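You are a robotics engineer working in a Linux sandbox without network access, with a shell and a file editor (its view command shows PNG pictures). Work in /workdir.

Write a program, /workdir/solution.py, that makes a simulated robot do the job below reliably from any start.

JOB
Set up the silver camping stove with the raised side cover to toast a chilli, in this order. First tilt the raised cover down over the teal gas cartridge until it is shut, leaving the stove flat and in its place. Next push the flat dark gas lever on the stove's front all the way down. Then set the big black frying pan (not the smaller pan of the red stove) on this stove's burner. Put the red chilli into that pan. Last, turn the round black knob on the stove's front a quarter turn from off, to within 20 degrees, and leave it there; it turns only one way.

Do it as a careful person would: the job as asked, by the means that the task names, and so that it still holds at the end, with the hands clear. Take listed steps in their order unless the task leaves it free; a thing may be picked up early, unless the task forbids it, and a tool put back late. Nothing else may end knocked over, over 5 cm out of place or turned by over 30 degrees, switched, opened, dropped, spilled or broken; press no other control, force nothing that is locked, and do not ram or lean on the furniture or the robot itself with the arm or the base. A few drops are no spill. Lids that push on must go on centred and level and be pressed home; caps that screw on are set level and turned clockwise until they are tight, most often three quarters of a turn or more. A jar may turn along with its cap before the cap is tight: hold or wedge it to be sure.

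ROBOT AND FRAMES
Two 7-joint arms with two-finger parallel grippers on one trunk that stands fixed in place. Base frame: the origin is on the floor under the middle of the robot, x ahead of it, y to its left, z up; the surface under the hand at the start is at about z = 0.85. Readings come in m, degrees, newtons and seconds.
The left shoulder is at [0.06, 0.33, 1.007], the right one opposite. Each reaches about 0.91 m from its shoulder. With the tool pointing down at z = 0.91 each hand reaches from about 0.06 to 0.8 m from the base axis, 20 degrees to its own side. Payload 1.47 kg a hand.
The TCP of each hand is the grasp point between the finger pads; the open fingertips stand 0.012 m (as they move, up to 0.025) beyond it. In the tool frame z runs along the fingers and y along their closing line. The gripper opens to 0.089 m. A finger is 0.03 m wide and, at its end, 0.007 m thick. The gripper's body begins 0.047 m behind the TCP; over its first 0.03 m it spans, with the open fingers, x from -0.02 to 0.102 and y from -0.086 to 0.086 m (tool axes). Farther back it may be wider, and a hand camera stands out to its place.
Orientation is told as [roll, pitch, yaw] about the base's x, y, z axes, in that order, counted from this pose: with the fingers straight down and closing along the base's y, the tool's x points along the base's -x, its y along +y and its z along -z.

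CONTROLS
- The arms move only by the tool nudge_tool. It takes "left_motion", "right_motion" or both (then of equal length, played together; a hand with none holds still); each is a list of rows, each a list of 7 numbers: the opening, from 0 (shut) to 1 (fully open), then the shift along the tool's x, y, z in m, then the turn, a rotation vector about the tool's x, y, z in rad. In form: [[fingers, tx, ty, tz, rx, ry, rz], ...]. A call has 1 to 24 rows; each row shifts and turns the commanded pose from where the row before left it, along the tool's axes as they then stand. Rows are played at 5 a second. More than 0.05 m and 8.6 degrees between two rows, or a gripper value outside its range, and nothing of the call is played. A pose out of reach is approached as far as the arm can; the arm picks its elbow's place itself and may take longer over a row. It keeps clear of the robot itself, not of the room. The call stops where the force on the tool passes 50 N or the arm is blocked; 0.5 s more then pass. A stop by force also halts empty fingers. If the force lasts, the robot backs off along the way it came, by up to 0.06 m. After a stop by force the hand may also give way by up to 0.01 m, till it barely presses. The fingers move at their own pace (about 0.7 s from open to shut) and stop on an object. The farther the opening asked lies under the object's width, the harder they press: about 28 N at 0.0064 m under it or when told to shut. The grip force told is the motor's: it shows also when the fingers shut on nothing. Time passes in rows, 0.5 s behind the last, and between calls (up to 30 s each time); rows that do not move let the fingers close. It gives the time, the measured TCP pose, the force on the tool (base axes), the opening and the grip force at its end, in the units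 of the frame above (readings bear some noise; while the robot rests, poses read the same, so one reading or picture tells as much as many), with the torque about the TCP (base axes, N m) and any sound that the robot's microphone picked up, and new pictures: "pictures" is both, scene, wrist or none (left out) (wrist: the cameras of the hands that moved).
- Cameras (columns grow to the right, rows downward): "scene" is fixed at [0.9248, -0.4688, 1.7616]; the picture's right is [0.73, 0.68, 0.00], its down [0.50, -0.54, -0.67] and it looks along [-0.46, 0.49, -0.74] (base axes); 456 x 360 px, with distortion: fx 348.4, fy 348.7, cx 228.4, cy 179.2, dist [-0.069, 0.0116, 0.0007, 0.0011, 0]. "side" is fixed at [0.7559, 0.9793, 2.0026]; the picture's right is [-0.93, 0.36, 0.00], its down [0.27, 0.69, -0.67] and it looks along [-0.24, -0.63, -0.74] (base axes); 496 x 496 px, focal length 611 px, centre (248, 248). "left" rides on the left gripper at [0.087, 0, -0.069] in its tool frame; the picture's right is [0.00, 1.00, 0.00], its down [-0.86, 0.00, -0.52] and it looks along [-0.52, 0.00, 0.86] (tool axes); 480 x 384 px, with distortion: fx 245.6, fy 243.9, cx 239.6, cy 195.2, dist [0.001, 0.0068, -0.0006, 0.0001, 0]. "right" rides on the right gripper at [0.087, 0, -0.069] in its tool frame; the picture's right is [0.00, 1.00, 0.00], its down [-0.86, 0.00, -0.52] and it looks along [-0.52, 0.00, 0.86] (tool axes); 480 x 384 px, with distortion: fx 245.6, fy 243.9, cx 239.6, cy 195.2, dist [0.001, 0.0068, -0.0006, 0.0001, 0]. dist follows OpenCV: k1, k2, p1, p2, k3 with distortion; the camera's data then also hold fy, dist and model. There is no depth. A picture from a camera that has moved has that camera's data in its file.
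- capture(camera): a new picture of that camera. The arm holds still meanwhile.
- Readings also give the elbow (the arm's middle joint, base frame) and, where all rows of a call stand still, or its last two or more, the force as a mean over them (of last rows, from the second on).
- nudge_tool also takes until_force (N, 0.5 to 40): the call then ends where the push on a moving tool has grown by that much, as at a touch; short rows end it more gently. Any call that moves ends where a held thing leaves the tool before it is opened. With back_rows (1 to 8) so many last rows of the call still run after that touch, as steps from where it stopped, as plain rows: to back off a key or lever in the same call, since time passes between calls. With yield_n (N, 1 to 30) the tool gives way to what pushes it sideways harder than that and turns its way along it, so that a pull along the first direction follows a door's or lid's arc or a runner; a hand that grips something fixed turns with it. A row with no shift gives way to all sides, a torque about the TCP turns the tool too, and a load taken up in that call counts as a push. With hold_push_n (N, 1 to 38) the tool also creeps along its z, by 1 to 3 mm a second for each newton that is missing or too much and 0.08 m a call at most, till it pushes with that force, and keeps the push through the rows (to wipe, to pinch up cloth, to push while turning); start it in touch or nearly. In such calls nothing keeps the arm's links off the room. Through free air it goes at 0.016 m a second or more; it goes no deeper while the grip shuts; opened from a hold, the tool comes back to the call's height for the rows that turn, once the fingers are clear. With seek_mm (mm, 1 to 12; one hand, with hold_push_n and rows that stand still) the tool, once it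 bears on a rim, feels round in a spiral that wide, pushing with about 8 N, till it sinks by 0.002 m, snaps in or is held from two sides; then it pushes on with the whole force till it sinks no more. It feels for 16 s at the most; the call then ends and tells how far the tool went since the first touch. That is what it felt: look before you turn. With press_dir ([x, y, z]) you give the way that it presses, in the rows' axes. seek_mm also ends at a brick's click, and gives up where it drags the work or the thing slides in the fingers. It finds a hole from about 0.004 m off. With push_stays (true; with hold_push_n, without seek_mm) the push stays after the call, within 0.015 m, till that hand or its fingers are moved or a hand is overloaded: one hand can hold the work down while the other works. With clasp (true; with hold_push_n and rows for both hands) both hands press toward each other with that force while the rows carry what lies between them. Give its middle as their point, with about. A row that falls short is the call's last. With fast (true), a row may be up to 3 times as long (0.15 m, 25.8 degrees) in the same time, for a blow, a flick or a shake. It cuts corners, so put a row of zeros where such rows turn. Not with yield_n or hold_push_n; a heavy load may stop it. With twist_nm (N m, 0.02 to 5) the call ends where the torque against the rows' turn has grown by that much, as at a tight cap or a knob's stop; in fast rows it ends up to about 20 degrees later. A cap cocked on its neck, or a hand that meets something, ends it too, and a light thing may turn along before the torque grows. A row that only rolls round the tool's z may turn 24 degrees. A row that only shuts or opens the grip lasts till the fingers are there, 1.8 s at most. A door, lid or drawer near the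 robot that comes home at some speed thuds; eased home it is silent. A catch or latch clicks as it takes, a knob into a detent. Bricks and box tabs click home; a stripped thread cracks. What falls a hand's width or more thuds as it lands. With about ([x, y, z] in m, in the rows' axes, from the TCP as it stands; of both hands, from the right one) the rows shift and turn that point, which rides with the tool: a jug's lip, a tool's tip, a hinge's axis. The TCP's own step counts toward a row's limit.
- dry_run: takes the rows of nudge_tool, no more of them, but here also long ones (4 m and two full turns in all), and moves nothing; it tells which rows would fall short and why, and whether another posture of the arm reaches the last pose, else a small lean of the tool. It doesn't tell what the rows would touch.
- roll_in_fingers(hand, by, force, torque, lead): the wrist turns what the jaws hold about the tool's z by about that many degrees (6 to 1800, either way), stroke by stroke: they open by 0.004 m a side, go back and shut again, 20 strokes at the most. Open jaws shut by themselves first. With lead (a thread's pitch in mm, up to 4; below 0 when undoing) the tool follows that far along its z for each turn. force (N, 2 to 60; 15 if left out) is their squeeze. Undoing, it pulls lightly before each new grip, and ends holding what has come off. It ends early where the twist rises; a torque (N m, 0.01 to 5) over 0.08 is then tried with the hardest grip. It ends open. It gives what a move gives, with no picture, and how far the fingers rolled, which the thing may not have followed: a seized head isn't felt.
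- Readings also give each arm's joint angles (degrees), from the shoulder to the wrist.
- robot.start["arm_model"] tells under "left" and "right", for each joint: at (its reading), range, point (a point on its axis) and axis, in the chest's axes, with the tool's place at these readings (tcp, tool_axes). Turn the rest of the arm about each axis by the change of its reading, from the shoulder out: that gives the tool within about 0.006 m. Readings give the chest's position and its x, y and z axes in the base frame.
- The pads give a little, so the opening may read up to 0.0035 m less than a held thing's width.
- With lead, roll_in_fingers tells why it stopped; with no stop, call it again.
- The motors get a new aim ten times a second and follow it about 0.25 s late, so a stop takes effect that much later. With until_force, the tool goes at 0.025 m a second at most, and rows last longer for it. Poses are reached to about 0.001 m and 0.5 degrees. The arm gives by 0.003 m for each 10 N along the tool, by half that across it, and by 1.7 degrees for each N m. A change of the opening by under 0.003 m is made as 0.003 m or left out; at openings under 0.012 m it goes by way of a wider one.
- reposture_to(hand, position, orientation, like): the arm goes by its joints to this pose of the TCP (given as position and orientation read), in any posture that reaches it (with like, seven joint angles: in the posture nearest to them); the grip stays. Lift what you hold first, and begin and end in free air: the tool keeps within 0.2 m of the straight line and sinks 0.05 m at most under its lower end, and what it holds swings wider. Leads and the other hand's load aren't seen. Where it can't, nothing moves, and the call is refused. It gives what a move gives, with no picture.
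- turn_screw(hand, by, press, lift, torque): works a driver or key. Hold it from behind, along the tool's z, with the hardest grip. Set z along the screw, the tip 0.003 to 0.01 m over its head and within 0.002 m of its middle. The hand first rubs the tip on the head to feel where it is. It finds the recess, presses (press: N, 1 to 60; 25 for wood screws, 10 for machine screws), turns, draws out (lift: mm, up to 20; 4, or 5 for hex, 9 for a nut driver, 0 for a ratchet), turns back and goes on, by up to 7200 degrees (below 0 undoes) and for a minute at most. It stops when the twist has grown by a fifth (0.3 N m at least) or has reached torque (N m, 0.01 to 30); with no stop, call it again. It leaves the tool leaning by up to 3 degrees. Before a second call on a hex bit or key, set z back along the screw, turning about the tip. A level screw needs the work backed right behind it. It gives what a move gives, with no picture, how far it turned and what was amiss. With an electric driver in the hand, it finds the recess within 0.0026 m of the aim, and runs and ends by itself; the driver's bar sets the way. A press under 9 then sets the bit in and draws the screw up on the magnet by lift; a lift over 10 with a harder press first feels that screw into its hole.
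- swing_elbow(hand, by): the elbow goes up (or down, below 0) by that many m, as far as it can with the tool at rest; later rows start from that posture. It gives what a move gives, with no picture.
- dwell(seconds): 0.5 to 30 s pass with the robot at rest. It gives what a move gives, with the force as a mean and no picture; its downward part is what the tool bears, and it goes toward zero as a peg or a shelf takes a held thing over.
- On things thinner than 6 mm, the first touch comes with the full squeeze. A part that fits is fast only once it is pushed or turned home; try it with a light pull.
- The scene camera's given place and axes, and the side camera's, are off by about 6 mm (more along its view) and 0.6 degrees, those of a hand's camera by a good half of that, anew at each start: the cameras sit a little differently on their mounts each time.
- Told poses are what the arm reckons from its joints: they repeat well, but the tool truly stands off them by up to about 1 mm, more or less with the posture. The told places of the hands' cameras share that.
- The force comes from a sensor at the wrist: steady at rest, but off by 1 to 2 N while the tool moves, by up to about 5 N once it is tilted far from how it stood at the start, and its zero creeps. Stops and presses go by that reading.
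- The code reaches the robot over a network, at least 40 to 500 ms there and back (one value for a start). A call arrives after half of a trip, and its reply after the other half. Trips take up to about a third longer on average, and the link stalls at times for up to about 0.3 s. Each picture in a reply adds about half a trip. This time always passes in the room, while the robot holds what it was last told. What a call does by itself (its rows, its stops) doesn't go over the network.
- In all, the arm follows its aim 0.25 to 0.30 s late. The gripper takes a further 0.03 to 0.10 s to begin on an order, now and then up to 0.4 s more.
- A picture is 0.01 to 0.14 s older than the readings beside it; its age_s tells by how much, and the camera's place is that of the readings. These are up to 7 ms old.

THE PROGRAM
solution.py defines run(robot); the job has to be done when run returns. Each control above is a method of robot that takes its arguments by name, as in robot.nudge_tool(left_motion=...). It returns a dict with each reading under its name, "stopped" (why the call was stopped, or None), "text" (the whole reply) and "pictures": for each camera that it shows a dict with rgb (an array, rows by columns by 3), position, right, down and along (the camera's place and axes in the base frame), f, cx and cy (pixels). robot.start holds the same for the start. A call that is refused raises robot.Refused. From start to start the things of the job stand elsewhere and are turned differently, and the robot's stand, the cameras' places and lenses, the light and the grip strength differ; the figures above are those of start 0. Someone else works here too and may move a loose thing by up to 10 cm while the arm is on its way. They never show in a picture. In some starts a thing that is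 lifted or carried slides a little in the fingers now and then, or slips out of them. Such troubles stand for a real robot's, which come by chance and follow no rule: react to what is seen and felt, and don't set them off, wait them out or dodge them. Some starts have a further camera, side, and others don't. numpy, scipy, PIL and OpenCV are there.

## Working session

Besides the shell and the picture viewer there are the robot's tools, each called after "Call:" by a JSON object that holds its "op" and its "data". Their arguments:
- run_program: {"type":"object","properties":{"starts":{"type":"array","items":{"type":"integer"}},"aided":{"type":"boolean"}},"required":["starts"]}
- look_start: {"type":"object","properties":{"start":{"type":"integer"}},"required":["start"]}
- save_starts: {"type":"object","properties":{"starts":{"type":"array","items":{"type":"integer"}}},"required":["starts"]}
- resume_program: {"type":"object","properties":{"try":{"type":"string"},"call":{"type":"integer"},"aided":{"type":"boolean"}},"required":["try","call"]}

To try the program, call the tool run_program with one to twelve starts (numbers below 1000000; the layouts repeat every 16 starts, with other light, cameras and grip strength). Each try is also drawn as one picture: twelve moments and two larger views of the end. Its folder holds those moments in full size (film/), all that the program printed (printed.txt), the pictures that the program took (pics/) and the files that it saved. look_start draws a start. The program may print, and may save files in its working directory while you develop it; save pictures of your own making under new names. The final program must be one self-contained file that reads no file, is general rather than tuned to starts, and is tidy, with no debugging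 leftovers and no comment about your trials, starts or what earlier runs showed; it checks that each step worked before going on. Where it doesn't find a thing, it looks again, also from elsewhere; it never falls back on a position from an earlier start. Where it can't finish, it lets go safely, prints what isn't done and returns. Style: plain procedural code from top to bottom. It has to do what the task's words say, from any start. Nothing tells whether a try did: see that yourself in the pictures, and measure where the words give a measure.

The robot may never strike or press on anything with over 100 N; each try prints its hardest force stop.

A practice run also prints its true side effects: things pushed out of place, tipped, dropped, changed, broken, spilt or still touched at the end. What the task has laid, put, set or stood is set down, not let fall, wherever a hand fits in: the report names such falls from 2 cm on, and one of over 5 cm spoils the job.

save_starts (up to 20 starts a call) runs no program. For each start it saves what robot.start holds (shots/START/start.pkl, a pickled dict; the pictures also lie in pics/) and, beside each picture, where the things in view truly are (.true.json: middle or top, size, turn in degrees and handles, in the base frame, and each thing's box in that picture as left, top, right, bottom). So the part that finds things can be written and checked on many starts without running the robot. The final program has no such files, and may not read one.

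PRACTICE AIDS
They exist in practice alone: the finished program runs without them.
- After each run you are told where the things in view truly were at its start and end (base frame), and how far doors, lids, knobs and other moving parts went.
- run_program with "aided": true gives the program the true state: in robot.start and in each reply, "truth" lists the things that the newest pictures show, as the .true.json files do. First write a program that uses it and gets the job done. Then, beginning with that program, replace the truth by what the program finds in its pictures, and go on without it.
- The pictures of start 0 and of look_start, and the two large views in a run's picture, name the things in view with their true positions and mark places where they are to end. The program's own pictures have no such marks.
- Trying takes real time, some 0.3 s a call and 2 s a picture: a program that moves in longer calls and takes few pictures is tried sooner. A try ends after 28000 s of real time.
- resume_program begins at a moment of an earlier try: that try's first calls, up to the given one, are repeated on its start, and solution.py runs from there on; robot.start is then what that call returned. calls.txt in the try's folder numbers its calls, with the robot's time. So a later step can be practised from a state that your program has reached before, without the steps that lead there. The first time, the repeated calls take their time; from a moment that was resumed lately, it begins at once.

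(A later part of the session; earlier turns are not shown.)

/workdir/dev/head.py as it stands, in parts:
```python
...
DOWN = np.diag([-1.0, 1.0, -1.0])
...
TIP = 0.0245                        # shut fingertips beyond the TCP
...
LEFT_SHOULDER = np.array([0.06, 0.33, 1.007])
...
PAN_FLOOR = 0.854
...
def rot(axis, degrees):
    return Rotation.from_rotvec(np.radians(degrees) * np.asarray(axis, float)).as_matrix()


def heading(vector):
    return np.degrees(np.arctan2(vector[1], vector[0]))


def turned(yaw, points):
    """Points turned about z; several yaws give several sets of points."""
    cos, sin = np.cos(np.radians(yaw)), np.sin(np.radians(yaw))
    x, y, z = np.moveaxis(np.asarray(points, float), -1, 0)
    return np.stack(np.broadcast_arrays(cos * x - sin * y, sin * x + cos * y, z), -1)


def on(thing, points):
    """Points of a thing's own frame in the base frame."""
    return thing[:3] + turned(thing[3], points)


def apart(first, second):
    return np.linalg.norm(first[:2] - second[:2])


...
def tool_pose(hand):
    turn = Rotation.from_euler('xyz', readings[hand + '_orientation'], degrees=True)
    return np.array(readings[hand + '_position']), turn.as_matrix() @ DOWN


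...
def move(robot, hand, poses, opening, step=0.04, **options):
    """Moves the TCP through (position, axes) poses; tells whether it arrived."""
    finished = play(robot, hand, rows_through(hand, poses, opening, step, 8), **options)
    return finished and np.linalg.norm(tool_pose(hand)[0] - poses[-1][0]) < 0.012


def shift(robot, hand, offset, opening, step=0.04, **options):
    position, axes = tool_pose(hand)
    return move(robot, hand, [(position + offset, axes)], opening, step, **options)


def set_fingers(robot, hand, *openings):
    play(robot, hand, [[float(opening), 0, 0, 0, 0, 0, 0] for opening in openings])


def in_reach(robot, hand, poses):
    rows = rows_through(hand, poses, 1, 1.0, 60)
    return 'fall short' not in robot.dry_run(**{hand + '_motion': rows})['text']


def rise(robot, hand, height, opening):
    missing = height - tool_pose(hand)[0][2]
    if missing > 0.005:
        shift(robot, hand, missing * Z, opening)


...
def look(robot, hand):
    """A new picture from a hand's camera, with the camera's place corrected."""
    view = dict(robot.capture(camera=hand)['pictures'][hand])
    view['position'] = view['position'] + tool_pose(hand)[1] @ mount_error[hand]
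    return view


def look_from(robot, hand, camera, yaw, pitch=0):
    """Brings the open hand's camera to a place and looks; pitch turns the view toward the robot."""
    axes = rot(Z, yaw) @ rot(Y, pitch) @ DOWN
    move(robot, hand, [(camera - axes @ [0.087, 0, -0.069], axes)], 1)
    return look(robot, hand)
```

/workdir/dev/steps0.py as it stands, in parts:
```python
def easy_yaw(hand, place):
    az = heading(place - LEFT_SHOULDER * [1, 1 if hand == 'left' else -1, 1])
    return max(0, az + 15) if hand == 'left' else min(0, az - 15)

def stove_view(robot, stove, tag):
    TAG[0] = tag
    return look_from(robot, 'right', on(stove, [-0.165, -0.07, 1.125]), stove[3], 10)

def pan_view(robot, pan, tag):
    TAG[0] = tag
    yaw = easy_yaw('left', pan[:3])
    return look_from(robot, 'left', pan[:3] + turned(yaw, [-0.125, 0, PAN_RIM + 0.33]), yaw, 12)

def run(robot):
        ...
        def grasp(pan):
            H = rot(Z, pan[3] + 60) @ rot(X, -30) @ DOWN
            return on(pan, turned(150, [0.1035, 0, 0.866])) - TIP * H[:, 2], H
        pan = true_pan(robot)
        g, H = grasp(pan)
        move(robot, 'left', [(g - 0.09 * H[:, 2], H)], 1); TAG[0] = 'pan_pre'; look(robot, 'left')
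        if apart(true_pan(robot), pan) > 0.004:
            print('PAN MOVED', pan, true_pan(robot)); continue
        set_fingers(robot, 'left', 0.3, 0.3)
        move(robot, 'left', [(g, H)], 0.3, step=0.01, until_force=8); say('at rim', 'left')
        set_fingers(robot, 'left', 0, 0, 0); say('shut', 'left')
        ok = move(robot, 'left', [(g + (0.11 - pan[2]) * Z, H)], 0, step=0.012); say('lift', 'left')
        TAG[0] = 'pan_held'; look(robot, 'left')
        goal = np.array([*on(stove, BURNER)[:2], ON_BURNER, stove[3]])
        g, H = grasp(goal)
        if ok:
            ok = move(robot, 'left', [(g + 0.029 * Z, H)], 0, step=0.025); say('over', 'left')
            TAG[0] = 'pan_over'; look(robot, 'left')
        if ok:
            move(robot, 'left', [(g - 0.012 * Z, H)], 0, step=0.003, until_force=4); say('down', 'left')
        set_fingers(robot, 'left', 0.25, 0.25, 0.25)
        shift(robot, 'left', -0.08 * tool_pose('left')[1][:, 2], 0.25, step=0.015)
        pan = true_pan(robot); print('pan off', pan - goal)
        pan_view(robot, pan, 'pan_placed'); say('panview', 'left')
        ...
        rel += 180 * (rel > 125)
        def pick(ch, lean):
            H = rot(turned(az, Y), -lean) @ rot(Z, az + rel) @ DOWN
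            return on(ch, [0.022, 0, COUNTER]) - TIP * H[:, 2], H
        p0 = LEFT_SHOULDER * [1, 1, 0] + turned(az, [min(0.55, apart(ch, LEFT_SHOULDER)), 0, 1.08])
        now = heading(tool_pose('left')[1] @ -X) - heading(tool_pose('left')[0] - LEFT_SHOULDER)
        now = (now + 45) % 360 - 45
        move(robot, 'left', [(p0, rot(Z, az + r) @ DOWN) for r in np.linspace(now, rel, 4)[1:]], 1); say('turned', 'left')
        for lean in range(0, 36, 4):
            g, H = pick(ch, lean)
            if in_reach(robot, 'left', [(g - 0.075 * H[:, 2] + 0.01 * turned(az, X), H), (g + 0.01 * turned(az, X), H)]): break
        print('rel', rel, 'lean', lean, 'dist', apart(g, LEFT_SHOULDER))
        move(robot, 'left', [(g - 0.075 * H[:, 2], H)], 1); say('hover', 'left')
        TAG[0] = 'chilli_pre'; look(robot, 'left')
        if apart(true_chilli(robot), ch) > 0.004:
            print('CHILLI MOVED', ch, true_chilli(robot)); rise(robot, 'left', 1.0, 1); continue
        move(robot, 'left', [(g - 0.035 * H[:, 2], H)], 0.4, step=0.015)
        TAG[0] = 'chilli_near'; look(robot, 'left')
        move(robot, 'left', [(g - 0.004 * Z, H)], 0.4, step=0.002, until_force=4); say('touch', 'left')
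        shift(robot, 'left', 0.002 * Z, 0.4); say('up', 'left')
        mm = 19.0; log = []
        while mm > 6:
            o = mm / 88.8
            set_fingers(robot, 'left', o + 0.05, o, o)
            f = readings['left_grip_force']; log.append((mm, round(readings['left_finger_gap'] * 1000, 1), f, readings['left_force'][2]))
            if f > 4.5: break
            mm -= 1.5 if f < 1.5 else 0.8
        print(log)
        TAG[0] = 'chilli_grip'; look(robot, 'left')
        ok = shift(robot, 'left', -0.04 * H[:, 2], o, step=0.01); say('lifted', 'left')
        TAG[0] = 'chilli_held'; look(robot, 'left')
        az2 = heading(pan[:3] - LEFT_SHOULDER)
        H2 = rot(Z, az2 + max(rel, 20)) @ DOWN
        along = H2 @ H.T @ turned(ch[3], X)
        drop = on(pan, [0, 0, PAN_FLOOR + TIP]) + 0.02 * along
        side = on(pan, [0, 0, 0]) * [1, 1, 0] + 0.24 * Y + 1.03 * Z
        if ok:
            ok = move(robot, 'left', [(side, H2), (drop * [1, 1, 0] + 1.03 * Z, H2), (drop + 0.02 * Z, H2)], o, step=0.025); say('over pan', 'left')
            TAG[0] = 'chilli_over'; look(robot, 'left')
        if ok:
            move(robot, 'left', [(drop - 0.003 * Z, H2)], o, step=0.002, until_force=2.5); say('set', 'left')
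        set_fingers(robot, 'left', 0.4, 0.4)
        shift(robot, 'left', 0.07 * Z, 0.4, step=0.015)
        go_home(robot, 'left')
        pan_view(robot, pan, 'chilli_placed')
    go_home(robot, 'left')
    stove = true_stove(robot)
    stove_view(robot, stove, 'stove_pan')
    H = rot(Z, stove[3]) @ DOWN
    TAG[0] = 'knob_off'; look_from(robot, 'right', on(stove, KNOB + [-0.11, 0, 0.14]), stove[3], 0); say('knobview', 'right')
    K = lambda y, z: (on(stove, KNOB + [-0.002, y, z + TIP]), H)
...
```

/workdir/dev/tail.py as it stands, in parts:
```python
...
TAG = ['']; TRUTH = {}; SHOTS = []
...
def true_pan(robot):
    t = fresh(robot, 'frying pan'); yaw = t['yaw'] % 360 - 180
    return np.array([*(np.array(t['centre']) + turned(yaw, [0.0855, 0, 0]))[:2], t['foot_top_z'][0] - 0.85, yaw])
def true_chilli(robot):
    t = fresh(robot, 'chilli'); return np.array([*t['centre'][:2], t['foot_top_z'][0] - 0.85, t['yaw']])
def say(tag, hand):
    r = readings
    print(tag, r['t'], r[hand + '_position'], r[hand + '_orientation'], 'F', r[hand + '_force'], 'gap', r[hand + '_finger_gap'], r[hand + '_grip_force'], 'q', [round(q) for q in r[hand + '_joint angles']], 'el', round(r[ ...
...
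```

```bash
cd /workdir && cat > tools/sh.py <<'E'
import pickle, sys, glob, numpy as np, cv2
fs=sorted(glob.glob(sys.argv[1]+'/shot*.pkl')); cols=int(sys.argv[2]); k=float(sys.argv[3])
ids=list(map(int,sys.argv[4:])) or range(1,len(fs)+1); ims=[]
for i in ids:
    s=pickle.load(open(sys.argv[1]+'/shot%02d.pkl'%i,'rb'))
    im=cv2.resize(s['pic']['rgb'][:,:,::-1],None,fx=k,fy=k,interpolation=cv2.INTER_AREA if k<1 else cv2.INTER_CUBIC); cv2.putText(im,f"{i} {s['tag'][-34:]}",(5,18),0,0.55,(0,255,255),2); ims.append(im)
while len(ims)%cols: ims.append(ims[0]*0)
cv2.imwrite('/workdir/view/a.png',np.vstack([np.hstack(ims[j:j+cols]) for j in range(0,len(ims),cols)]))
E
cat runs/012_start9/log.txt; python3 tools/sh.py runs/012_start9 6 0.7
```

```text
home 2.4 [0.4199, 0.2691, 1.2195] [0.0, -0.3, 14.7] F [0.1, 0.1, -0.1] gap 0.0888 0.0 q [20, -15, -8, 90, -2, 105, -154] el 1.3 None 
home 5.4 [0.3598, -0.33, 1.2002] [0.2, 0.3, -25.0] F [-0.5, 0.3, 0.2] gap 0.0888 0.1 q [22, -29, -14, 104, -6, 104, -147] el 1.29 None 
survey 7.5 [0.4065, -0.1489, 1.23] [0.0, -0.2, 0.0] F [0.0, 0.1, 0.0] gap 0.0888 0.1 q [32, -9, -4, 82, -1, 106, -152] el 1.3 None 
fine 10.7 [0.5239, -0.1641, 1.0436] [-0.1, 10.0, 0.1] F [-0.1, 0.0, 0.1] gap 0.0888 0.1 q [26, 11, -9, 89, 5, 89, -163] el 1.28 None 
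over cover 13.5 [0.6143, -0.3061, 1.0565] [0.1, 0.1, 0.1] F [0.0, -0.1, -0.1] gap 0.0 22.8 q [-8, 16, 12, 82, -3, 82, -176] el 1.27 None 
cover 22.3 [0.6158, -0.2052, 0.9665] [0.0, -0.1, -0.3] F [0.0, -0.2, 0.5] gap 0.0 22.2 q [-1, 20, 16, 92, -6, 69, -163] el 1.26  the row's line, as far along as the tool got ['heard: thud']
lever 31.8 [0.4574, -0.1455, 0.9041] [0.1, -0.5, 0.5] F [-0.6, -0.4, 0.9] gap 0.0 21.9 q [4, -2, 21, 130, 1, 51, -156] el 1.3  the row's line, as far along as the tool got 
panview 42.2 [0.566, 0.2444, 1.1389] [0.1, 12.1, 6.9] F [0.1, 0.2, -0.1] gap 0.0888 0.1 q [15, 24, -11, 54, 8, 113, -167] el 1.25 None 
at rim 52.2 [0.5207, 0.3085, 0.8872] [-29.9, 0.0, 60.2] F [0.2, -0.2, 0.4] gap 0.0268 0.1 q [24, -6, -22, 147, 43, 16, -157] el 1.3 None 
shut 53.9 [0.5208, 0.3076, 0.888] [-30.0, -0.1, 59.5] F [1.0, -1.5, 1.8] gap 0.0032 25.5 q [24, -7, -22, 147, 43, 17, -158] el 1.3 None 
lift 56.8 [0.5191, 0.3094, 0.996] [-30.1, 0.0, 60.2] F [-0.1, 0.2, -5.2] gap 0.0036 25.8 q [14, -20, -15, 141, 19, 33, -135] el 1.3 None 
over 60.3 [0.5163, -0.0009, 0.9988] [-30.2, 0.2, 59.9] F [0.2, 0.0, -5.6] gap 0.0036 26.4 q [19, -1, 18, 125, -6, 26, -79] el 1.3 None 
down 63.9 [0.5158, -0.0001, 0.9687] [-30.4, 0.0, 60.4] F [0.5, -0.1, -2.4] gap 0.0036 26.1 q [19, 1, 18, 128, -10, 21, -75] el 1.3  the row's line, as far along as the tool got 
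panview 69.7 [0.5385, -0.0292, 1.1632] [-7.7, 5.1, 17.8] F [0.4, -0.4, -0.3] gap 0.0888 0.1 q [27, 36, 15, 36, 0, 106, -123] el 1.22 None 
survey 73.1 [0.5786, 0.4169, 1.1314] [0.1, 0.1, 24.7] F [-0.1, 0.3, -0.1] gap 0.0888 0.1 q [-9, 12, 0, 75, 0, 93, -165] el 1.28 None 
turned 77.3 [0.6007, 0.4315, 1.0802] [0.2, 0.0, 122.5] F [0.3, 0.3, 0.1] gap 0.0888 0.1 q [-3, 15, -9, 79, 2, 86, -70] el 1.28 None 
hover 80.0 [0.7858, 0.4474, 0.9468] [-11.2, 4.2, 121.6] F [0.6, 0.0, -1.2] gap 0.0888 0.1 q [-6, 50, -6, 49, 5, 68, -69] el 1.15 None 
touch 86.5 [0.7997, 0.4484, 0.8801] [-11.3, 4.3, 121.6] F [0.4, 0.3, 0.3] gap 0.036 0.0 q [-6, 56, -6, 50, 5, 62, -69] el 1.13  the row's line, as far along as the tool got 
up 87.4 [0.7998, 0.4485, 0.882] [-11.3, 4.3, 121.6] F [0.0, 0.1, -0.2] gap 0.036 0.1 q [-6, 56, -6, 50, 5, 62, -69] el 1.13 None 
lifted 102.6 [0.7915, 0.4468, 0.9203] [-11.3, 4.2, 121.6] F [0.0, 0.0, -0.3] gap 0.0068 0.0 q [-6, 52, -6, 50, 5, 66, -69] el 1.14 None 
over pan 109.4 [0.6095, -0.0478, 1.0324] [-0.3, 0.2, 76.7] F [0.2, 0.0, 0.2] gap 0.0068 0.1 q [32, 55, 10, 24, -8, 102, -67] el 1.13 None 
turned 124.0 [0.592, 0.4702, 1.0786] [0.3, 0.2, 106.0] F [0.4, 0.2, -0.6] gap 0.0888 0.1 q [2, 16, -20, 79, 6, 86, -92] el 1.27 None 
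hover 127.0 [0.7456, 0.4875, 0.9444] [-4.3, 0.1, 105.9] F [0.0, -0.1, -0.1] gap 0.0888 0.1 q [-5, 52, -18, 47, 14, 79, -92] el 1.15 None 
touch 134.0 [0.7492, 0.4893, 0.8762] [-3.7, 0.1, 105.9] F [0.0, 0.0, 0.7] gap 0.036 0.3 q [-5, 54, -17, 54, 14, 70, -93] el 1.14  the row's line, as far along as the tool got 
up 134.9 [0.7492, 0.4894, 0.8783] [-3.8, 0.1, 105.9] F [0.2, -0.1, -0.5] gap 0.036 0.0 q [-5, 54, -17, 54, 14, 70, -93] el 1.14 None 
lifted 144.2 [0.7467, 0.4891, 0.9178] [-3.8, 0.1, 105.9] F [0.2, -0.1, -0.5] gap 0.0156 4.2 q [-5, 52, -17, 49, 14, 76, -92] el 1.15 None 
over pan 151.2 [0.6041, -0.0561, 1.0257] [0.0, -0.3, 56.7] F [0.1, 0.3, -1.2] gap 0.0156 4.3 q [36, 52, 0, 29, 0, 99, -88] el 1.15 None 
knobview 171.5 [0.432, -0.2129, 0.9553] [0.0, 0.2, -0.1] F [-0.1, 0.1, 0.1] gap 0.0888 0.1 q [29, -15, -11, 134, -3, 61, -160] el 1.3 None 
sweep 177.9 [0.454, -0.2106, 0.9183] [0.0, 0.0, 0.0] F [-0.4, -2.5, 1.2] gap 0.0 22.3 q [29, -8, -12, 134, -2, 54, -162] el 1.3 None 
press 180.4 [0.4527, -0.2072, 0.9131] [0.3, -0.4, 0.2] F [0.3, 0.5, 6.8] gap 0.0 21.9 q [29, -8, -11, 135, -2, 52, -162] el 1.3 None 
```

View /workdir/view/a.png

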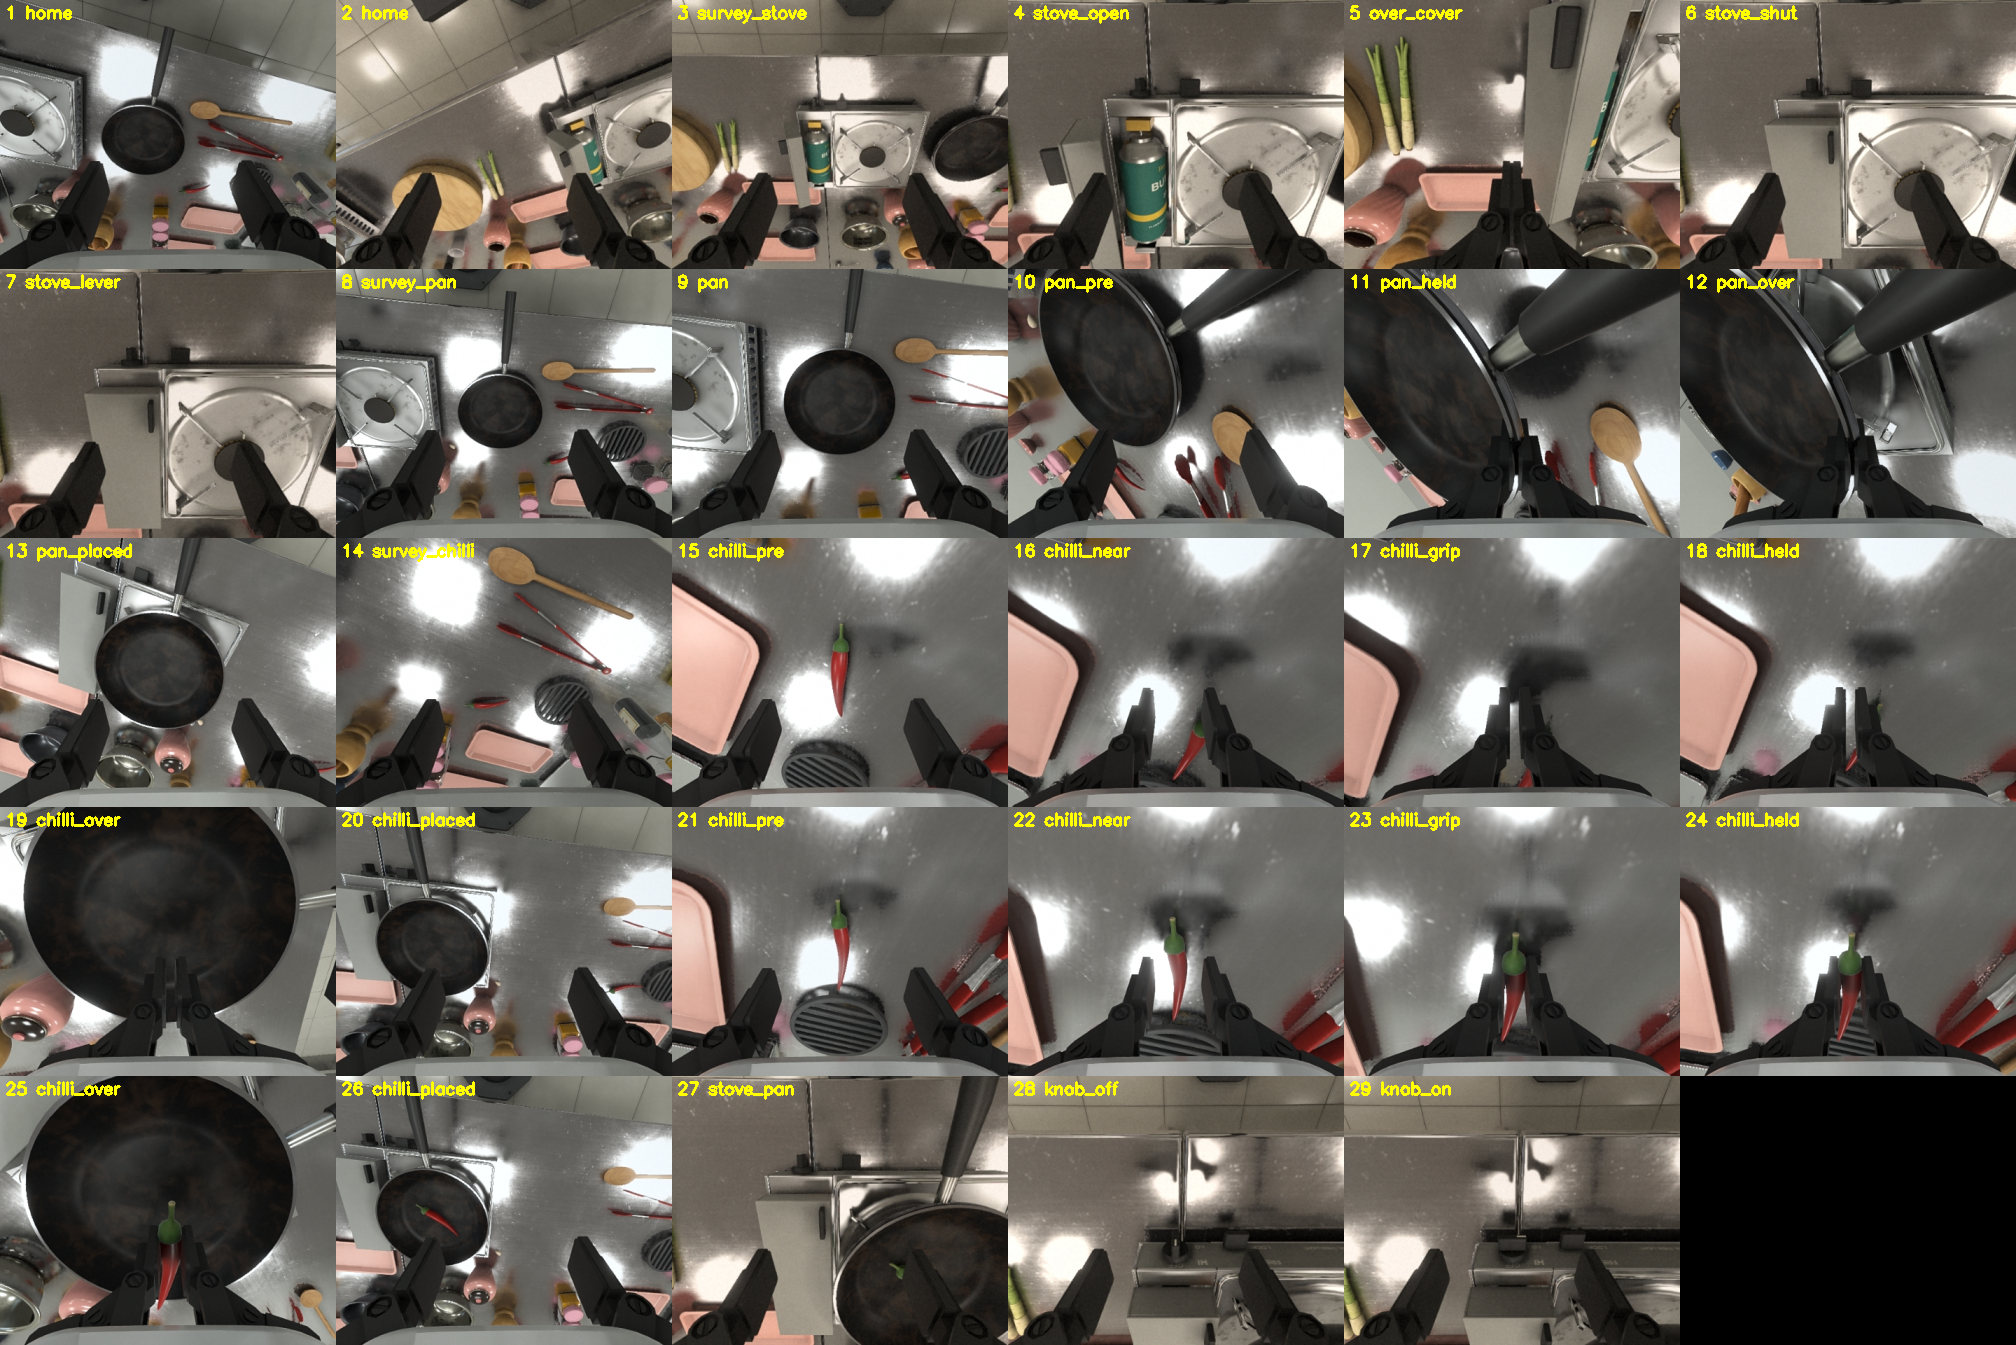

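```bash
cd /workdir && python3 - <<'E'
s=open('dev/head.py').read()
old=s[s.index('def look_from'):]
new='''def look_from(robot, hand, camera, yaw, pitch=0):
    """Brings the open hand's camera to a place and looks.

    Pitch turns the view toward the robot; the hand leans outward instead where it must, to reach.
    """
    for lean in range(0, 31, 6):
        axes = rot(Z, yaw) @ rot(Y, pitch - lean) @ DOWN
        goal = [(camera - axes @ [0.087, 0, -0.069], axes)]
        if in_reach(robot, hand, goal):
            break
    move(robot, hand, goal, 1)
    return look(robot, hand)


'''
open('dev/head.py','w').write(s.replace(old,new))
s=open('dev/steps0.py').read()
s=s.replace("[-0.165, -0.07, 1.125]), stove[3], 10","[-0.165, -0.055, 1.145]), stove[3], 4")
s=s.replace("return max(0, az + 15) if","return max(-10, az + 15) if").replace("PAN_RIM + 0.33]), yaw, 12)","PAN_RIM + 0.33 - 0.6 * pan[2]]), yaw, 8)")
s=s.replace("""        set_fingers(robot, 'left', 0.3, 0.3)
        move(robot, 'left', [(g, H)], 0.3, step=0.01, until_force=8); say('at rim', 'left')
""","""        move(robot, 'left', [(g - 0.045 * H[:, 2], H)], 0.3, step=0.012); TAG[0] = 'pan_near'; look(robot, 'left')
        if apart(true_pan(robot), pan) > 0.004:
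            print('PAN MOVED near', pan, true_pan(robot)); rise(robot, 'left', 1.03, 0.3); continue
        move(robot, 'left', [(g, H)], 0.3, step=0.01, until_force=8); say('at rim', 'left'); TAG[0] = 'pan_at'; look(robot, 'left')
        if apart(true_pan(robot), pan) > 0.004:
            print('PAN MOVED at', pan, true_pan(robot)); shift(robot, 'left', -0.08 * H[:, 2], 0.3); rise(robot, 'left', 1.03, 0.3); continue
""")
s=s.replace("g, H = grasp(goal)\n","g, H = grasp(goal); g = g - turned(goal[3] + 60, [0.007, 0, 0])\n")
a=s.index("        for lean in range(0, 36, 4):"); b=s.index("        print('rel'")
s=s[:a]+"""        az2 = heading(pan[:3] - LEFT_SHOULDER)
        for lean in range(0, 36, 3):
            g, H = pick(ch, lean)
            H2 = rot(Z, az2 - az) @ H
            drop = on(pan, [0, 0, PAN_FLOOR]) + turned(az2 - az + ch[3], [0.02, 0, 0]) - TIP * H2[:, 2]
            if in_reach(robot, 'left', [(g - 0.075 * H[:, 2] + 0.01 * turned(az, X), H), (g + 0.01 * turned(az, X), H), (drop + 0.06 * Z + 0.01 * turned(az2, X), H2)]): break
"""+s[b:]
s=s.replace("""        TAG[0] = 'chilli_near'; look(robot, 'left')
""","""        TAG[0] = 'chilli_near'; look(robot, 'left')
        if apart(true_chilli(robot), ch) > 0.004:
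            print('CHILLI MOVED near', ch, true_chilli(robot)); rise(robot, 'left', 1.0, 0.4); continue
""")
s=s.replace("mm = 19.0;","TAG[0] = 'chilli_at'; look(robot, 'left')\n        if apart(true_chilli(robot), ch) > 0.004: print('CHILLI MOVED at', ch, true_chilli(robot))\n        mm = 19.0;")
a=s.index("        az2 = heading(pan[:3] - LEFT_SHOULDER)\n        H2 = rot(Z, az2 + max"); b=s.index("        if ok:\n            ok = move(robot, 'left', [(side")
s=s[:a]+"""        mid = rot(Z, 20)
        side = LEFT_SHOULDER * [1, 1, 0] + mid @ (drop - LEFT_SHOULDER * [1, 1, 0]) + 0.06 * Z
"""+s[b:]
s=s.replace("[(side, H2), (drop * [1, 1, 0] + 1.03 * Z, H2), (drop + 0.02 * Z, H2)]","[(side, mid @ H2), (drop + 0.06 * Z, H2), (drop + 0.02 * Z, H2)]")
s=s.replace("        print(log)\n","        print([(round(a, 1), c) for a, b, c, d in log[-4:]])\n")
s=s.replace("shift(robot, 'left', 0.07 * Z, 0.4, step=0.015)","shift(robot, 'left', -0.08 * tool_pose('left')[1][:, 2], 0.4, step=0.015)")
open('dev/steps0.py','w').write(s)
E
cat dev/head.py dev/steps0.py dev/tail.py > solution.py && python3 -c "import ast;ast.parse(open('solution.py').read())"
```

```text
(no output)
```

Call:
{"op": "run_program", "data": {"starts": [2,3,4,5,6,7,11,14], "aided": true}}

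```text
start 2: the program ran to its end; ended at 161 s after 118 calls; force stops 0; side effects: none; picture: runs/013_start2/film.png
truly, at the start (base frame, m): silver stove cartridge cover middle [0.477, -0.219, 0.96], turned to 70.1 degrees (shut 0.0, open 110.0); silver stove gas lever middle [0.323, -0.11, 0.898], slid to 0.0 (shut 0.0, open 0.022); frying pan middle [0.485, 0.3, 0.884], turned 180.0 degrees; silver stove ring top [0.464, -0.011, 0.931], turned -176.0 degrees; chilli middle [0.783, 0.348, 0.86], turned -16.0 degrees; silver stove knob middle [0.331, -0.176, 0.885], turned to 0.0 degrees (shut 0.0, open 140.0); silver stove middle [0.467, -0.046, 0.894], turned -176.0 degrees; silver stove gas valve middle [0.374, -0.173, 0.895], slid to 0.0 (shut 0.0, open 0.011); gas cartridge middle [0.476, -0.166, 0.902], turned -5.0 degrees; silver stove cartridge clamp middle [0.581, -0.158, 0.908], slid to 0.0 (shut 0.0, open 0.012)
truly, at the end (base frame, m): silver stove cartridge cover middle [0.473, -0.168, 0.934], turned to -0.0 degrees (shut 0.0, open 110.0); silver stove gas lever middle [0.323, -0.11, 0.876], slid to 0.022 (shut 0.0, open 0.022); frying pan middle [0.378, -0.023, 0.965], turned -172.0 degrees; silver stove ring top [0.464, -0.011, 0.931], turned -176.0 degrees; chilli middle [0.461, -0.011, 0.945], turned -57.0 degrees; silver stove knob middle [0.331, -0.176, 0.885], turned to 90.9 degrees (shut 0.0, open 140.0); silver stove middle [0.467, -0.046, 0.894], turned -176.0 degrees; silver stove gas valve middle [0.385, -0.172, 0.895], slid to 0.011 (shut 0.0, open 0.011); gas cartridge middle [0.476, -0.166, 0.902], turned 38.0 degrees; silver stove cartridge clamp middle [0.569, -0.159, 0.908], slid to 0.0122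 (shut 0.0, open 0.012); lemongrass stalk middle [0.569, -0.429, 0.858], turned 167.0 degrees; lemongrass stalk middle [0.579, -0.464, 0.857], turned 172.0 degrees; wooden spoon middle [0.43, 0.55, 0.858], turned -85.0 degrees
truly, parts that move: silver stove cartridge cover turns from 0 (shut) to 110 (open) degrees: 70.1 at the start, -0 to 70.1 on the way, -0 at the end; silver stove gas lever slides from 0 (shut) to 22 (open) mm: 0 at the start, 0 to 22 on the way, 22 at the end; silver stove knob turns from 0 (shut) to 140 (open) degrees: 0 at the start, 0 to 90.9 on the way, 90.9 at the end; silver stove gas valve slides from 0 (shut) to 11 (open) mm: 0 at the start, 0 to 11 on the way, 11 at the end; silver stove cartridge clamp slides from 0 (shut) to 12 (open) mm: 0 at the start, 0 to 12.2 on the way, 12.2 at the end
pan off [-0.0019 -0.      0.      4.    ]
rel 342.57384366440556 lean 9 dist 0.7404109830473377
[(17.5, 0.5), (16.0, 2.9), (15.2, 3.9), (14.4, 5.8)]
knob 90.9

start 3: the program ran to its end; ended at 170 s after 159 calls; force stops 0; side effects: none; picture: runs/013_start3/film.png
truly, at the start (base frame, m): silver stove cartridge cover middle [0.512, -0.316, 0.96], turned to 70.0 degrees (shut 0.0, open 110.0); silver stove gas lever middle [0.367, -0.196, 0.898], slid to 0.0 (shut 0.0, open 0.022); frying pan middle [0.435, 0.2, 0.884], turned 180.0 degrees; silver stove ring top [0.515, -0.108, 0.931], turned 180.0 degrees; chilli middle [0.587, 0.462, 0.86], turned -140.0 degrees; silver stove knob middle [0.37, -0.263, 0.885], turned to 0.0 degrees (shut 0.0, open 140.0); silver stove middle [0.515, -0.143, 0.894], turned 180.0 degrees; chopping block middle [0.538, -0.755, 0.87], turned 180.0 degrees; lemongrass stalk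 middle [0.529, -0.564, 0.857], turned 172.0 degrees; lemongrass stalk middle [0.52, -0.529, 0.858], turned 167.0 degrees
truly, at the end (base frame, m): silver stove cartridge cover middle [0.512, -0.264, 0.934], turned to -0.0 degrees (shut 0.0, open 110.0); silver stove gas lever middle [0.367, -0.196, 0.876], slid to 0.022 (shut 0.0, open 0.022); frying pan middle [0.438, -0.115, 0.965], turned -172.0 degrees; silver stove ring top [0.515, -0.108, 0.931], turned -180.0 degrees; chilli middle [0.524, -0.099, 0.942], turned -179.0 degrees; silver stove knob middle [0.37, -0.263, 0.885], turned to 86.2 degrees (shut 0.0, open 140.0); silver stove middle [0.515, -0.143, 0.894], turned -180.0 degrees; silver stove gas valve middle [0.424, -0.263, 0.895], slid to 0.011 (shut 0.0, open 0.011); gas cartridge middle [0.516, -0.263, 0.902], turned 44.0 degrees; silver stove cartridge clamp middle [0.608, -0.263, 0.908], slid to 0.0122 (shut 0.0, open 0.012); wooden spoon middle [0.38, 0.45, 0.858], turned -85.0 degrees; tongs middle [0.484, 0.493, 0.865], turned -95.0 degrees; lemongrass stalk middle [0.52, -0.529, 0.858], turned 167.0 degrees
truly, parts that move: silver stove cartridge cover turns from 0 (shut) to 110 (open) degrees: 70 at the start, -0 to 70 on the way, -0 at the end; silver stove gas lever slides from 0 (shut) to 22 (open) mm: 0 at the start, 0 to 22 on the way, 22 at the end; silver stove knob turns from 0 (shut) to 140 (open) degrees: 0 at the start, 0 to 86.2 on the way, 86.2 at the end; silver stove gas valve slides from 0 (shut) to 11 (open) mm: 0 at the start, 0 to 11 on the way, 11 at the end; silver stove cartridge clamp slides from 0 (shut) to 12 (open) mm: 0 at the start, 0 to 12.2 on the way, 12.2 at the end
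pan off [0.0077 0.0049 0.     8.    ]
rel 25.93817806077587 lean 0 dist 0.5235844258721774
[(19.0, 0.1), (17.5, 0.2), (16.0, 3.0), (15.2, 5.0)]
rel 35.21000483340896 lean 0 dist 0.5205372898371778
[(14.5, 0.1), (13.0, 0.6), (11.5, 4.1), (10.7, 5.7)]
knob 86.2

start 4: the program ran to its end; ended at 171 s after 129 calls; force stops 0; side effects: none; picture: runs/013_start4/film.png
truly, at the start (base frame, m): silver stove cartridge cover middle [0.469, -0.261, 0.96], turned to 70.1 degrees (shut 0.0, open 110.0); silver stove gas lever middle [0.342, -0.122, 0.898], slid to 0.0 (shut 0.0, open 0.022); frying pan middle [0.485, 0.25, 0.884], turned 180.0 degrees; silver stove ring top [0.501, -0.056, 0.931], turned 172.0 degrees; chilli middle [0.701, 0.473, 0.86], turned 38.0 degrees; silver stove knob middle [0.335, -0.188, 0.885], turned to 0.0 degrees (shut 0.0, open 140.0); silver stove middle [0.496, -0.09, 0.894], turned 172.0 degrees; silver stove gas valve middle [0.378, -0.195, 0.895], slid to 0.0 (shut 0.0, open 0.011); gas cartridge middle [0.479, -0.209, 0.902], turned -20.0 degrees; silver stove cartridge clamp middle [0.583, -0.224, 0.908], slid to 0.0 (shut 0.0, open 0.012)
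truly, at the end (base frame, m): silver stove cartridge cover middle [0.476, -0.21, 0.934], turned to -0.0 degrees (shut 0.0, open 110.0); silver stove gas lever middle [0.342, -0.122, 0.876], slid to 0.022 (shut 0.0, open 0.022); frying pan middle [0.415, -0.049, 0.965], turned 176.0 degrees; silver stove ring top [0.501, -0.056, 0.931], turned 172.0 degrees; chilli middle [0.497, -0.058, 0.942], turned -2.0 degrees; silver stove knob middle [0.335, -0.188, 0.885], turned to 89.3 degrees (shut 0.0, open 140.0); silver stove middle [0.496, -0.09, 0.894], turned 172.0 degrees; wooden spoon middle [0.43, 0.5, 0.858], turned -85.0 degrees; lemongrass stalk middle [0.569, -0.479, 0.858], turned 167.0 degrees
truly, parts that move: silver stove cartridge cover turns from 0 (shut) to 110 (open) degrees: 70.1 at the start, -0 to 70.1 on the way, -0 at the end; silver stove gas lever slides from 0 (shut) to 22 (open) mm: 0 at the start, 0 to 22 on the way, 22 at the end; silver stove knob turns from 0 (shut) to 140 (open) degrees: 0 at the start, 0 to 89.3 on the way, 89.3 at the end; silver stove gas valve slides from 0 (shut) to 11 (open) mm: 0 at the start, 0 to 11 on the way, 11 at the end; silver stove cartridge clamp slides from 0 (shut) to 12 (open) mm: 0 at the start, 0 to 0 on the way, 0 at the end
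pan off [-0.0006  0.0004  0.      4.    ]
rel 25.42387951918043 lean 0 dist 0.6766925426642982
CHILLI MOVED near [ 0.701  0.473  0.    38.   ] [ 0.649  0.421  0.    38.   ]
rel 29.217292405295858 lean 0 dist 0.6152830204366733
[(14.5, 0.0), (13.0, 1.3), (11.5, 3.5), (10.7, 6.2)]
knob 89.3

start 5: the program ran to its end; ended at 167 s after 140 calls; force stops 0; side effects: none; picture: runs/013_start5/film.png
truly, at the start (base frame, m): silver stove cartridge cover middle [0.612, -0.266, 0.96], turned to 70.0 degrees (shut 0.0, open 110.0); silver stove gas lever middle [0.467, -0.146, 0.898], slid to 0.0 (shut 0.0, open 0.022); frying pan middle [0.535, 0.25, 0.884], turned 180.0 degrees; silver stove ring top [0.615, -0.058, 0.931], turned 180.0 degrees; chilli middle [0.791, 0.324, 0.86], turned 101.0 degrees; silver stove knob middle [0.47, -0.213, 0.885], turned to 0.0 degrees (shut 0.0, open 140.0); silver stove middle [0.615, -0.093, 0.894], turned 180.0 degrees; chopping block middle [0.638, -0.705, 0.87], turned 180.0 degrees
truly, at the end (base frame, m): silver stove cartridge cover middle [0.612, -0.215, 0.934], turned to -0.0 degrees (shut 0.0, open 110.0); silver stove gas lever middle [0.467, -0.146, 0.876], slid to 0.022 (shut 0.0, open 0.022); frying pan middle [0.528, -0.063, 0.965], turned -176.0 degrees; silver stove ring top [0.615, -0.058, 0.931], turned 180.0 degrees; chilli middle [0.618, -0.06, 0.942], turned 87.0 degrees; silver stove knob middle [0.47, -0.213, 0.885], turned to 90.0 degrees (shut 0.0, open 140.0); silver stove middle [0.615, -0.093, 0.894], turned 180.0 degrees; silver stove gas valve middle [0.524, -0.213, 0.895], slid to 0.011 (shut 0.0, open 0.011); gas cartridge middle [0.616, -0.213, 0.902], turned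 72.0 degrees; wooden spoon middle [0.48, 0.5, 0.858], turned -85.0 degrees
truly, parts that move: silver stove cartridge cover turns from 0 (shut) to 110 (open) degrees: 70 at the start, -0 to 70 on the way, -0 at the end; silver stove gas lever slides from 0 (shut) to 22 (open) mm: 0 at the start, 0 to 22 on the way, 22 at the end; silver stove knob turns from 0 (shut) to 140 (open) degrees: 0 at the start, 0 to 90 on the way, 90 at the end; silver stove gas valve slides from 0 (shut) to 11 (open) mm: 0 at the start, 0 to 11 on the way, 11 at the end; silver stove cartridge clamp slides from 0 (shut) to 12 (open) mm: 0 at the start, 0 to 12.2 on the way, 12.2 at the end
pan off [-0.0017  0.001   0.      4.    ]
rel 101.47026943548 lean 6 dist 0.7244096941776593
CHILLI MOVED near [  0.791   0.324   0.    101.   ] [  0.735   0.245  -0.009 105.   ]
rel 112.17724585085502 lean 3 dist 0.6710534776240572
[(14.5, 0.1), (13.0, 0.7), (11.5, 3.9), (10.7, 7.1)]
knob 90.0

start 6: the program ran to its end; ended at 180 s after 163 calls; force stops 0; side effects: none; picture: runs/013_start6/film.png
truly, at the start (base frame, m): silver stove cartridge cover middle [0.562, -0.266, 0.96], turned to 70.0 degrees (shut 0.0, open 110.0); silver stove gas lever middle [0.417, -0.146, 0.898], slid to 0.0 (shut 0.0, open 0.022); frying pan middle [0.485, 0.25, 0.884], turned 180.0 degrees; silver stove ring top [0.565, -0.058, 0.931], turned 180.0 degrees; chilli middle [0.784, 0.422, 0.86], turned 8.0 degrees; silver stove knob middle [0.42, -0.213, 0.885], turned to 0.0 degrees (shut 0.0, open 140.0); silver stove middle [0.565, -0.093, 0.894], turned 180.0 degrees; chopping block middle [0.588, -0.705, 0.87], turned 180.0 degrees; silver stove gas valve middle [0.463,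 -0.213, 0.895], slid to 0.0 (shut 0.0, open 0.011); lemongrass stalk middle [0.579, -0.514, 0.857], turned 172.0 degrees; lemongrass stalk middle [0.569, -0.479, 0.858], turned 167.0 degrees
truly, at the end (base frame, m): silver stove cartridge cover middle [0.562, -0.215, 0.934], turned to -0.0 degrees (shut 0.0, open 110.0); silver stove gas lever middle [0.417, -0.146, 0.876], slid to 0.022 (shut 0.0, open 0.022); frying pan middle [0.477, -0.064, 0.965], turned -176.0 degrees; silver stove ring top [0.565, -0.058, 0.931], turned 180.0 degrees; chilli middle [0.563, -0.063, 0.942], turned 21.0 degrees; silver stove knob middle [0.42, -0.213, 0.885], turned to 89.9 degrees (shut 0.0, open 140.0); silver stove middle [0.565, -0.093, 0.894], turned 180.0 degrees; silver stove gas valve middle [0.474, -0.213, 0.895], slid to 0.011 (shut 0.0, open 0.011); gas cartridge middle [0.566, -0.213, 0.902], turned 45.0 degrees; wooden spoon middle [0.43, 0.5, 0.858], turned -85.0 degrees; silver stove cartridge clamp middle [0.658, -0.213, 0.908], slid to 0.0122 (shut 0.0, open 0.012); lemongrass stalk middle [0.569, -0.479, 0.858], turned 167.0 degrees
truly, parts that move: silver stove cartridge cover turns from 0 (shut) to 110 (open) degrees: 70 at the start, -0 to 70 on the way, -0 at the end; silver stove gas lever slides from 0 (shut) to 22 (open) mm: 0 at the start, 0 to 22 on the way, 22 at the end; silver stove knob turns from 0 (shut) to 140 (open) degrees: 0 at the start, 0 to 89.9 on the way, 89.9 at the end; silver stove gas valve slides from 0 (shut) to 11 (open) mm: 0 at the start, 0 to 11 on the way, 11 at the end; silver stove cartridge clamp slides from 0 (shut) to 12 (open) mm: 0 at the start, 0 to 12.2 on the way, 12.2 at the end; silver stove valve pin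 slides from 0 (shut) to 4 (open) mm: 3.6 at the start, 3.6 to 3.6 on the way, 3.6 at the end
pan off [-0.0027 -0.      0.      4.    ]
rel 0.7581331410837926 lean 12 dist 0.7467261905019857
[(19.0, 0.0), (17.5, 0.8), (16.0, 3.7), (15.2, 4.8)]
rel 48.96292047906038 lean 3 dist 0.6919033885931576
[(14.5, 0.0), (13.0, 2.4), (12.2, 3.2), (11.4, 6.6)]
knob 89.9

start 7: the program ran to its end; ended at 136 s after 117 calls; force stops 0; side effects: none; picture: runs/013_start7/film.png
truly, at the start (base frame, m): silver stove cartridge cover middle [0.492, -0.266, 0.96], turned to 70.1 degrees (shut 0.0, open 110.0); silver stove gas lever middle [0.351, -0.14, 0.898], slid to 0.0 (shut 0.0, open 0.022); frying pan middle [0.435, 0.25, 0.884], turned 180.0 degrees; silver stove ring top [0.503, -0.058, 0.931], turned 178.0 degrees; chilli middle [0.733, 0.462, 0.86], turned -83.0 degrees; silver stove knob middle [0.351, -0.207, 0.885], turned to 0.0 degrees (shut 0.0, open 140.0); silver stove middle [0.501, -0.093, 0.894], turned 178.0 degrees; chopping block middle [0.538, -0.705, 0.87], turned 180.0 degrees; lemongrass stalk middle [0.529, -0.514, 0.857], turned 172.0 degrees; lemongrass stalk middle [0.519, -0.479, 0.858], turned 167.0 degrees
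truly, at the end (base frame, m): silver stove cartridge cover middle [0.494, -0.214, 0.934], turned to -0.0 degrees (shut 0.0, open 110.0); silver stove gas lever middle [0.351, -0.14, 0.876], slid to 0.022 (shut 0.0, open 0.022); frying pan middle [0.416, -0.061, 0.965], turned -178.0 degrees; silver stove ring top [0.503, -0.058, 0.931], turned 178.0 degrees; chilli middle [0.501, -0.057, 0.945], turned -134.0 degrees; silver stove knob middle [0.351, -0.207, 0.885], turned to 89.0 degrees (shut 0.0, open 140.0); silver stove middle [0.501, -0.093, 0.894], turned 178.0 degrees; silver stove gas valve middle [0.406, -0.209, 0.895], slid to 0.011 (shut 0.0, open 0.011); gas cartridge middle [0.497, -0.213, 0.902], turned 32.0 degrees; silver stove cartridge clamp middle [0.59, -0.217, 0.908], slid to 0.0122 (shut 0.0, open 0.012); lemongrass stalk middle [0.519, -0.479, 0.858], turned 167.0 degrees; wooden spoon middle [0.38, 0.5, 0.858], turned -85.0 degrees; lemongrass stalk middle [0.529, -0.514, 0.857], turned 172.0 degrees
truly, parts that move: silver stove cartridge cover turns from 0 (shut) to 110 (open) degrees: 70.1 at the start, -0 to 70.1 on the way, -0 at the end; silver stove gas lever slides from 0 (shut) to 22 (open) mm: 0 at the start, 0 to 22 on the way, 22 at the end; silver stove knob turns from 0 (shut) to 140 (open) degrees: 0 at the start, 0 to 89 on the way, 89 at the end; silver stove gas valve slides from 0 (shut) to 11 (open) mm: 0 at the start, 0 to 11 on the way, 11 at the end; silver stove cartridge clamp slides from 0 (shut) to 12 (open) mm: 0 at the start, 0 to 12.2 on the way, 12.2 at the end
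pan off [-0.0008  0.      0.      4.    ]
rel 85.9030620076912 lean 0 dist 0.6846028680543053
[(17.5, 0.1), (16.0, 2.8), (15.2, 4.2), (14.4, 7.3)]
knob 89.0

start 11: the program ran to its end; ended at 223 s after 127 calls; force stops 0; side effects: none; picture: runs/013_start11/film.png
truly, at the start (base frame, m): silver stove cartridge cover middle [0.56, -0.272, 0.96], turned to 70.1 degrees (shut 0.0, open 110.0); silver stove gas lever middle [0.417, -0.15, 0.898], slid to 0.0 (shut 0.0, open 0.022); frying pan middle [0.585, 0.25, 0.884], turned 180.0 degrees; silver stove ring top [0.566, -0.064, 0.931], turned 179.0 degrees; chilli middle [0.779, 0.516, 0.86], turned 179.0 degrees; silver stove knob middle [0.418, -0.217, 0.885], turned to 0.0 degrees (shut 0.0, open 140.0); silver stove middle [0.566, -0.099, 0.894], turned 179.0 degrees
truly, at the end (base frame, m): silver stove cartridge cover middle [0.561, -0.221, 0.934], turned to -0.0 degrees (shut 0.0, open 110.0); silver stove gas lever middle [0.417, -0.15, 0.876], slid to 0.022 (shut 0.0, open 0.022); frying pan middle [0.48, -0.068, 0.965], turned -177.0 degrees; silver stove ring top [0.566, -0.064, 0.931], turned 179.0 degrees; chilli middle [0.566, -0.066, 0.945], turned 127.0 degrees; silver stove knob middle [0.418, -0.217, 0.885], turned to 88.7 degrees (shut 0.0, open 140.0); silver stove middle [0.566, -0.099, 0.894], turned 179.0 degrees; silver stove gas valve middle [0.473, -0.218, 0.895], slid to 0.011 (shut 0.0, open 0.011); gas cartridge middle [0.565, -0.219, 0.902], turned 36.0 degrees; silver stove cartridge clamp middle [0.657, -0.221, 0.908], slid to 0.0122 (shut 0.0, open 0.012); wooden spoon middle [0.53, 0.5, 0.858], turned -85.0 degrees
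truly, parts that move: silver stove cartridge cover turns from 0 (shut) to 110 (open) degrees: 70.1 at the start, -0 to 70.1 on the way, -0 at the end; silver stove gas lever slides from 0 (shut) to 22 (open) mm: 0 at the start, 0 to 22 on the way, 22 at the end; silver stove knob turns from 0 (shut) to 140 (open) degrees: 0 at the start, 0 to 88.7 on the way, 88.7 at the end; silver stove gas valve slides from 0 (shut) to 11 (open) mm: 0 at the start, 0 to 11 on the way, 11 at the end; silver stove cartridge clamp slides from 0 (shut) to 12 (open) mm: 0 at the start, 0 to 12.2 on the way, 12.2 at the end; silver stove valve pin slides from 0 (shut) to 4 (open) mm: 3.6 at the start, 3.6 to 3.6 on the way, 3.6 at the end
pan off [-0.0012  0.0005  0.      4.    ]
rel 344.4959699021007 lean 6 dist 0.7189324843611957
[(17.5, 0.1), (16.0, 2.6), (15.2, 4.1), (14.4, 6.4)]
knob 88.7

start 14: the program ran to its end; ended at 133 s after 129 calls; force stops 0; side effects: none; picture: runs/013_start14/film.png
truly, at the start (base frame, m): silver stove cartridge cover middle [0.612, -0.316, 0.96], turned to 70.0 degrees (shut 0.0, open 110.0); silver stove gas lever middle [0.467, -0.196, 0.898], slid to 0.0 (shut 0.0, open 0.022); frying pan middle [0.535, 0.2, 0.884], turned 180.0 degrees; silver stove ring top [0.615, -0.108, 0.931], turned 180.0 degrees; chilli middle [0.668, 0.443, 0.86], turned -85.0 degrees; silver stove knob middle [0.47, -0.263, 0.885], turned to 0.0 degrees (shut 0.0, open 140.0); silver stove middle [0.615, -0.143, 0.894], turned 180.0 degrees
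truly, at the end (base frame, m): silver stove cartridge cover middle [0.612, -0.265, 0.934], turned to -0.0 degrees (shut 0.0, open 110.0); silver stove gas lever middle [0.467, -0.196, 0.876], slid to 0.022 (shut 0.0, open 0.022); frying pan middle [0.528, -0.114, 0.965], turned -176.0 degrees; silver stove ring top [0.615, -0.108, 0.931], turned 180.0 degrees; chilli middle [0.612, -0.105, 0.945], turned -130.0 degrees; silver stove knob middle [0.47, -0.263, 0.885], turned to 89.7 degrees (shut 0.0, open 140.0); silver stove middle [0.615, -0.143, 0.894], turned 180.0 degrees; silver stove gas valve middle [0.524, -0.263, 0.895], slid to 0.011 (shut 0.0, open 0.011); wooden spoon middle [0.48, 0.45, 0.858], turned -85.0 degrees; gas cartridge middle [0.616, -0.263, 0.902], turned 47.0 degrees
truly, parts that move: silver stove cartridge cover turns from 0 (shut) to 110 (open) degrees: 70 at the start, -0 to 70 on the way, -0 at the end; silver stove gas lever slides from 0 (shut) to 22 (open) mm: 0 at the start, 0 to 22 on the way, 22 at the end; silver stove knob turns from 0 (shut) to 140 (open) degrees: 0 at the start, 0 to 89.7 on the way, 89.7 at the end; silver stove gas valve slides from 0 (shut) to 11 (open) mm: 0 at the start, 0 to 11 on the way, 11 at the end; silver stove cartridge clamp slides from 0 (shut) to 12 (open) mm: 0 at the start, 0 to 12.2 on the way, 12.2 at the end
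pan off [-0.0017 -0.      0.      4.    ]
rel 84.4714077714569 lean 9 dist 0.6128508320282473
[(16.0, 1.4), (14.5, 4.2), (13.7, 4.5), (12.9, 6.6)]
knob 89.7
```

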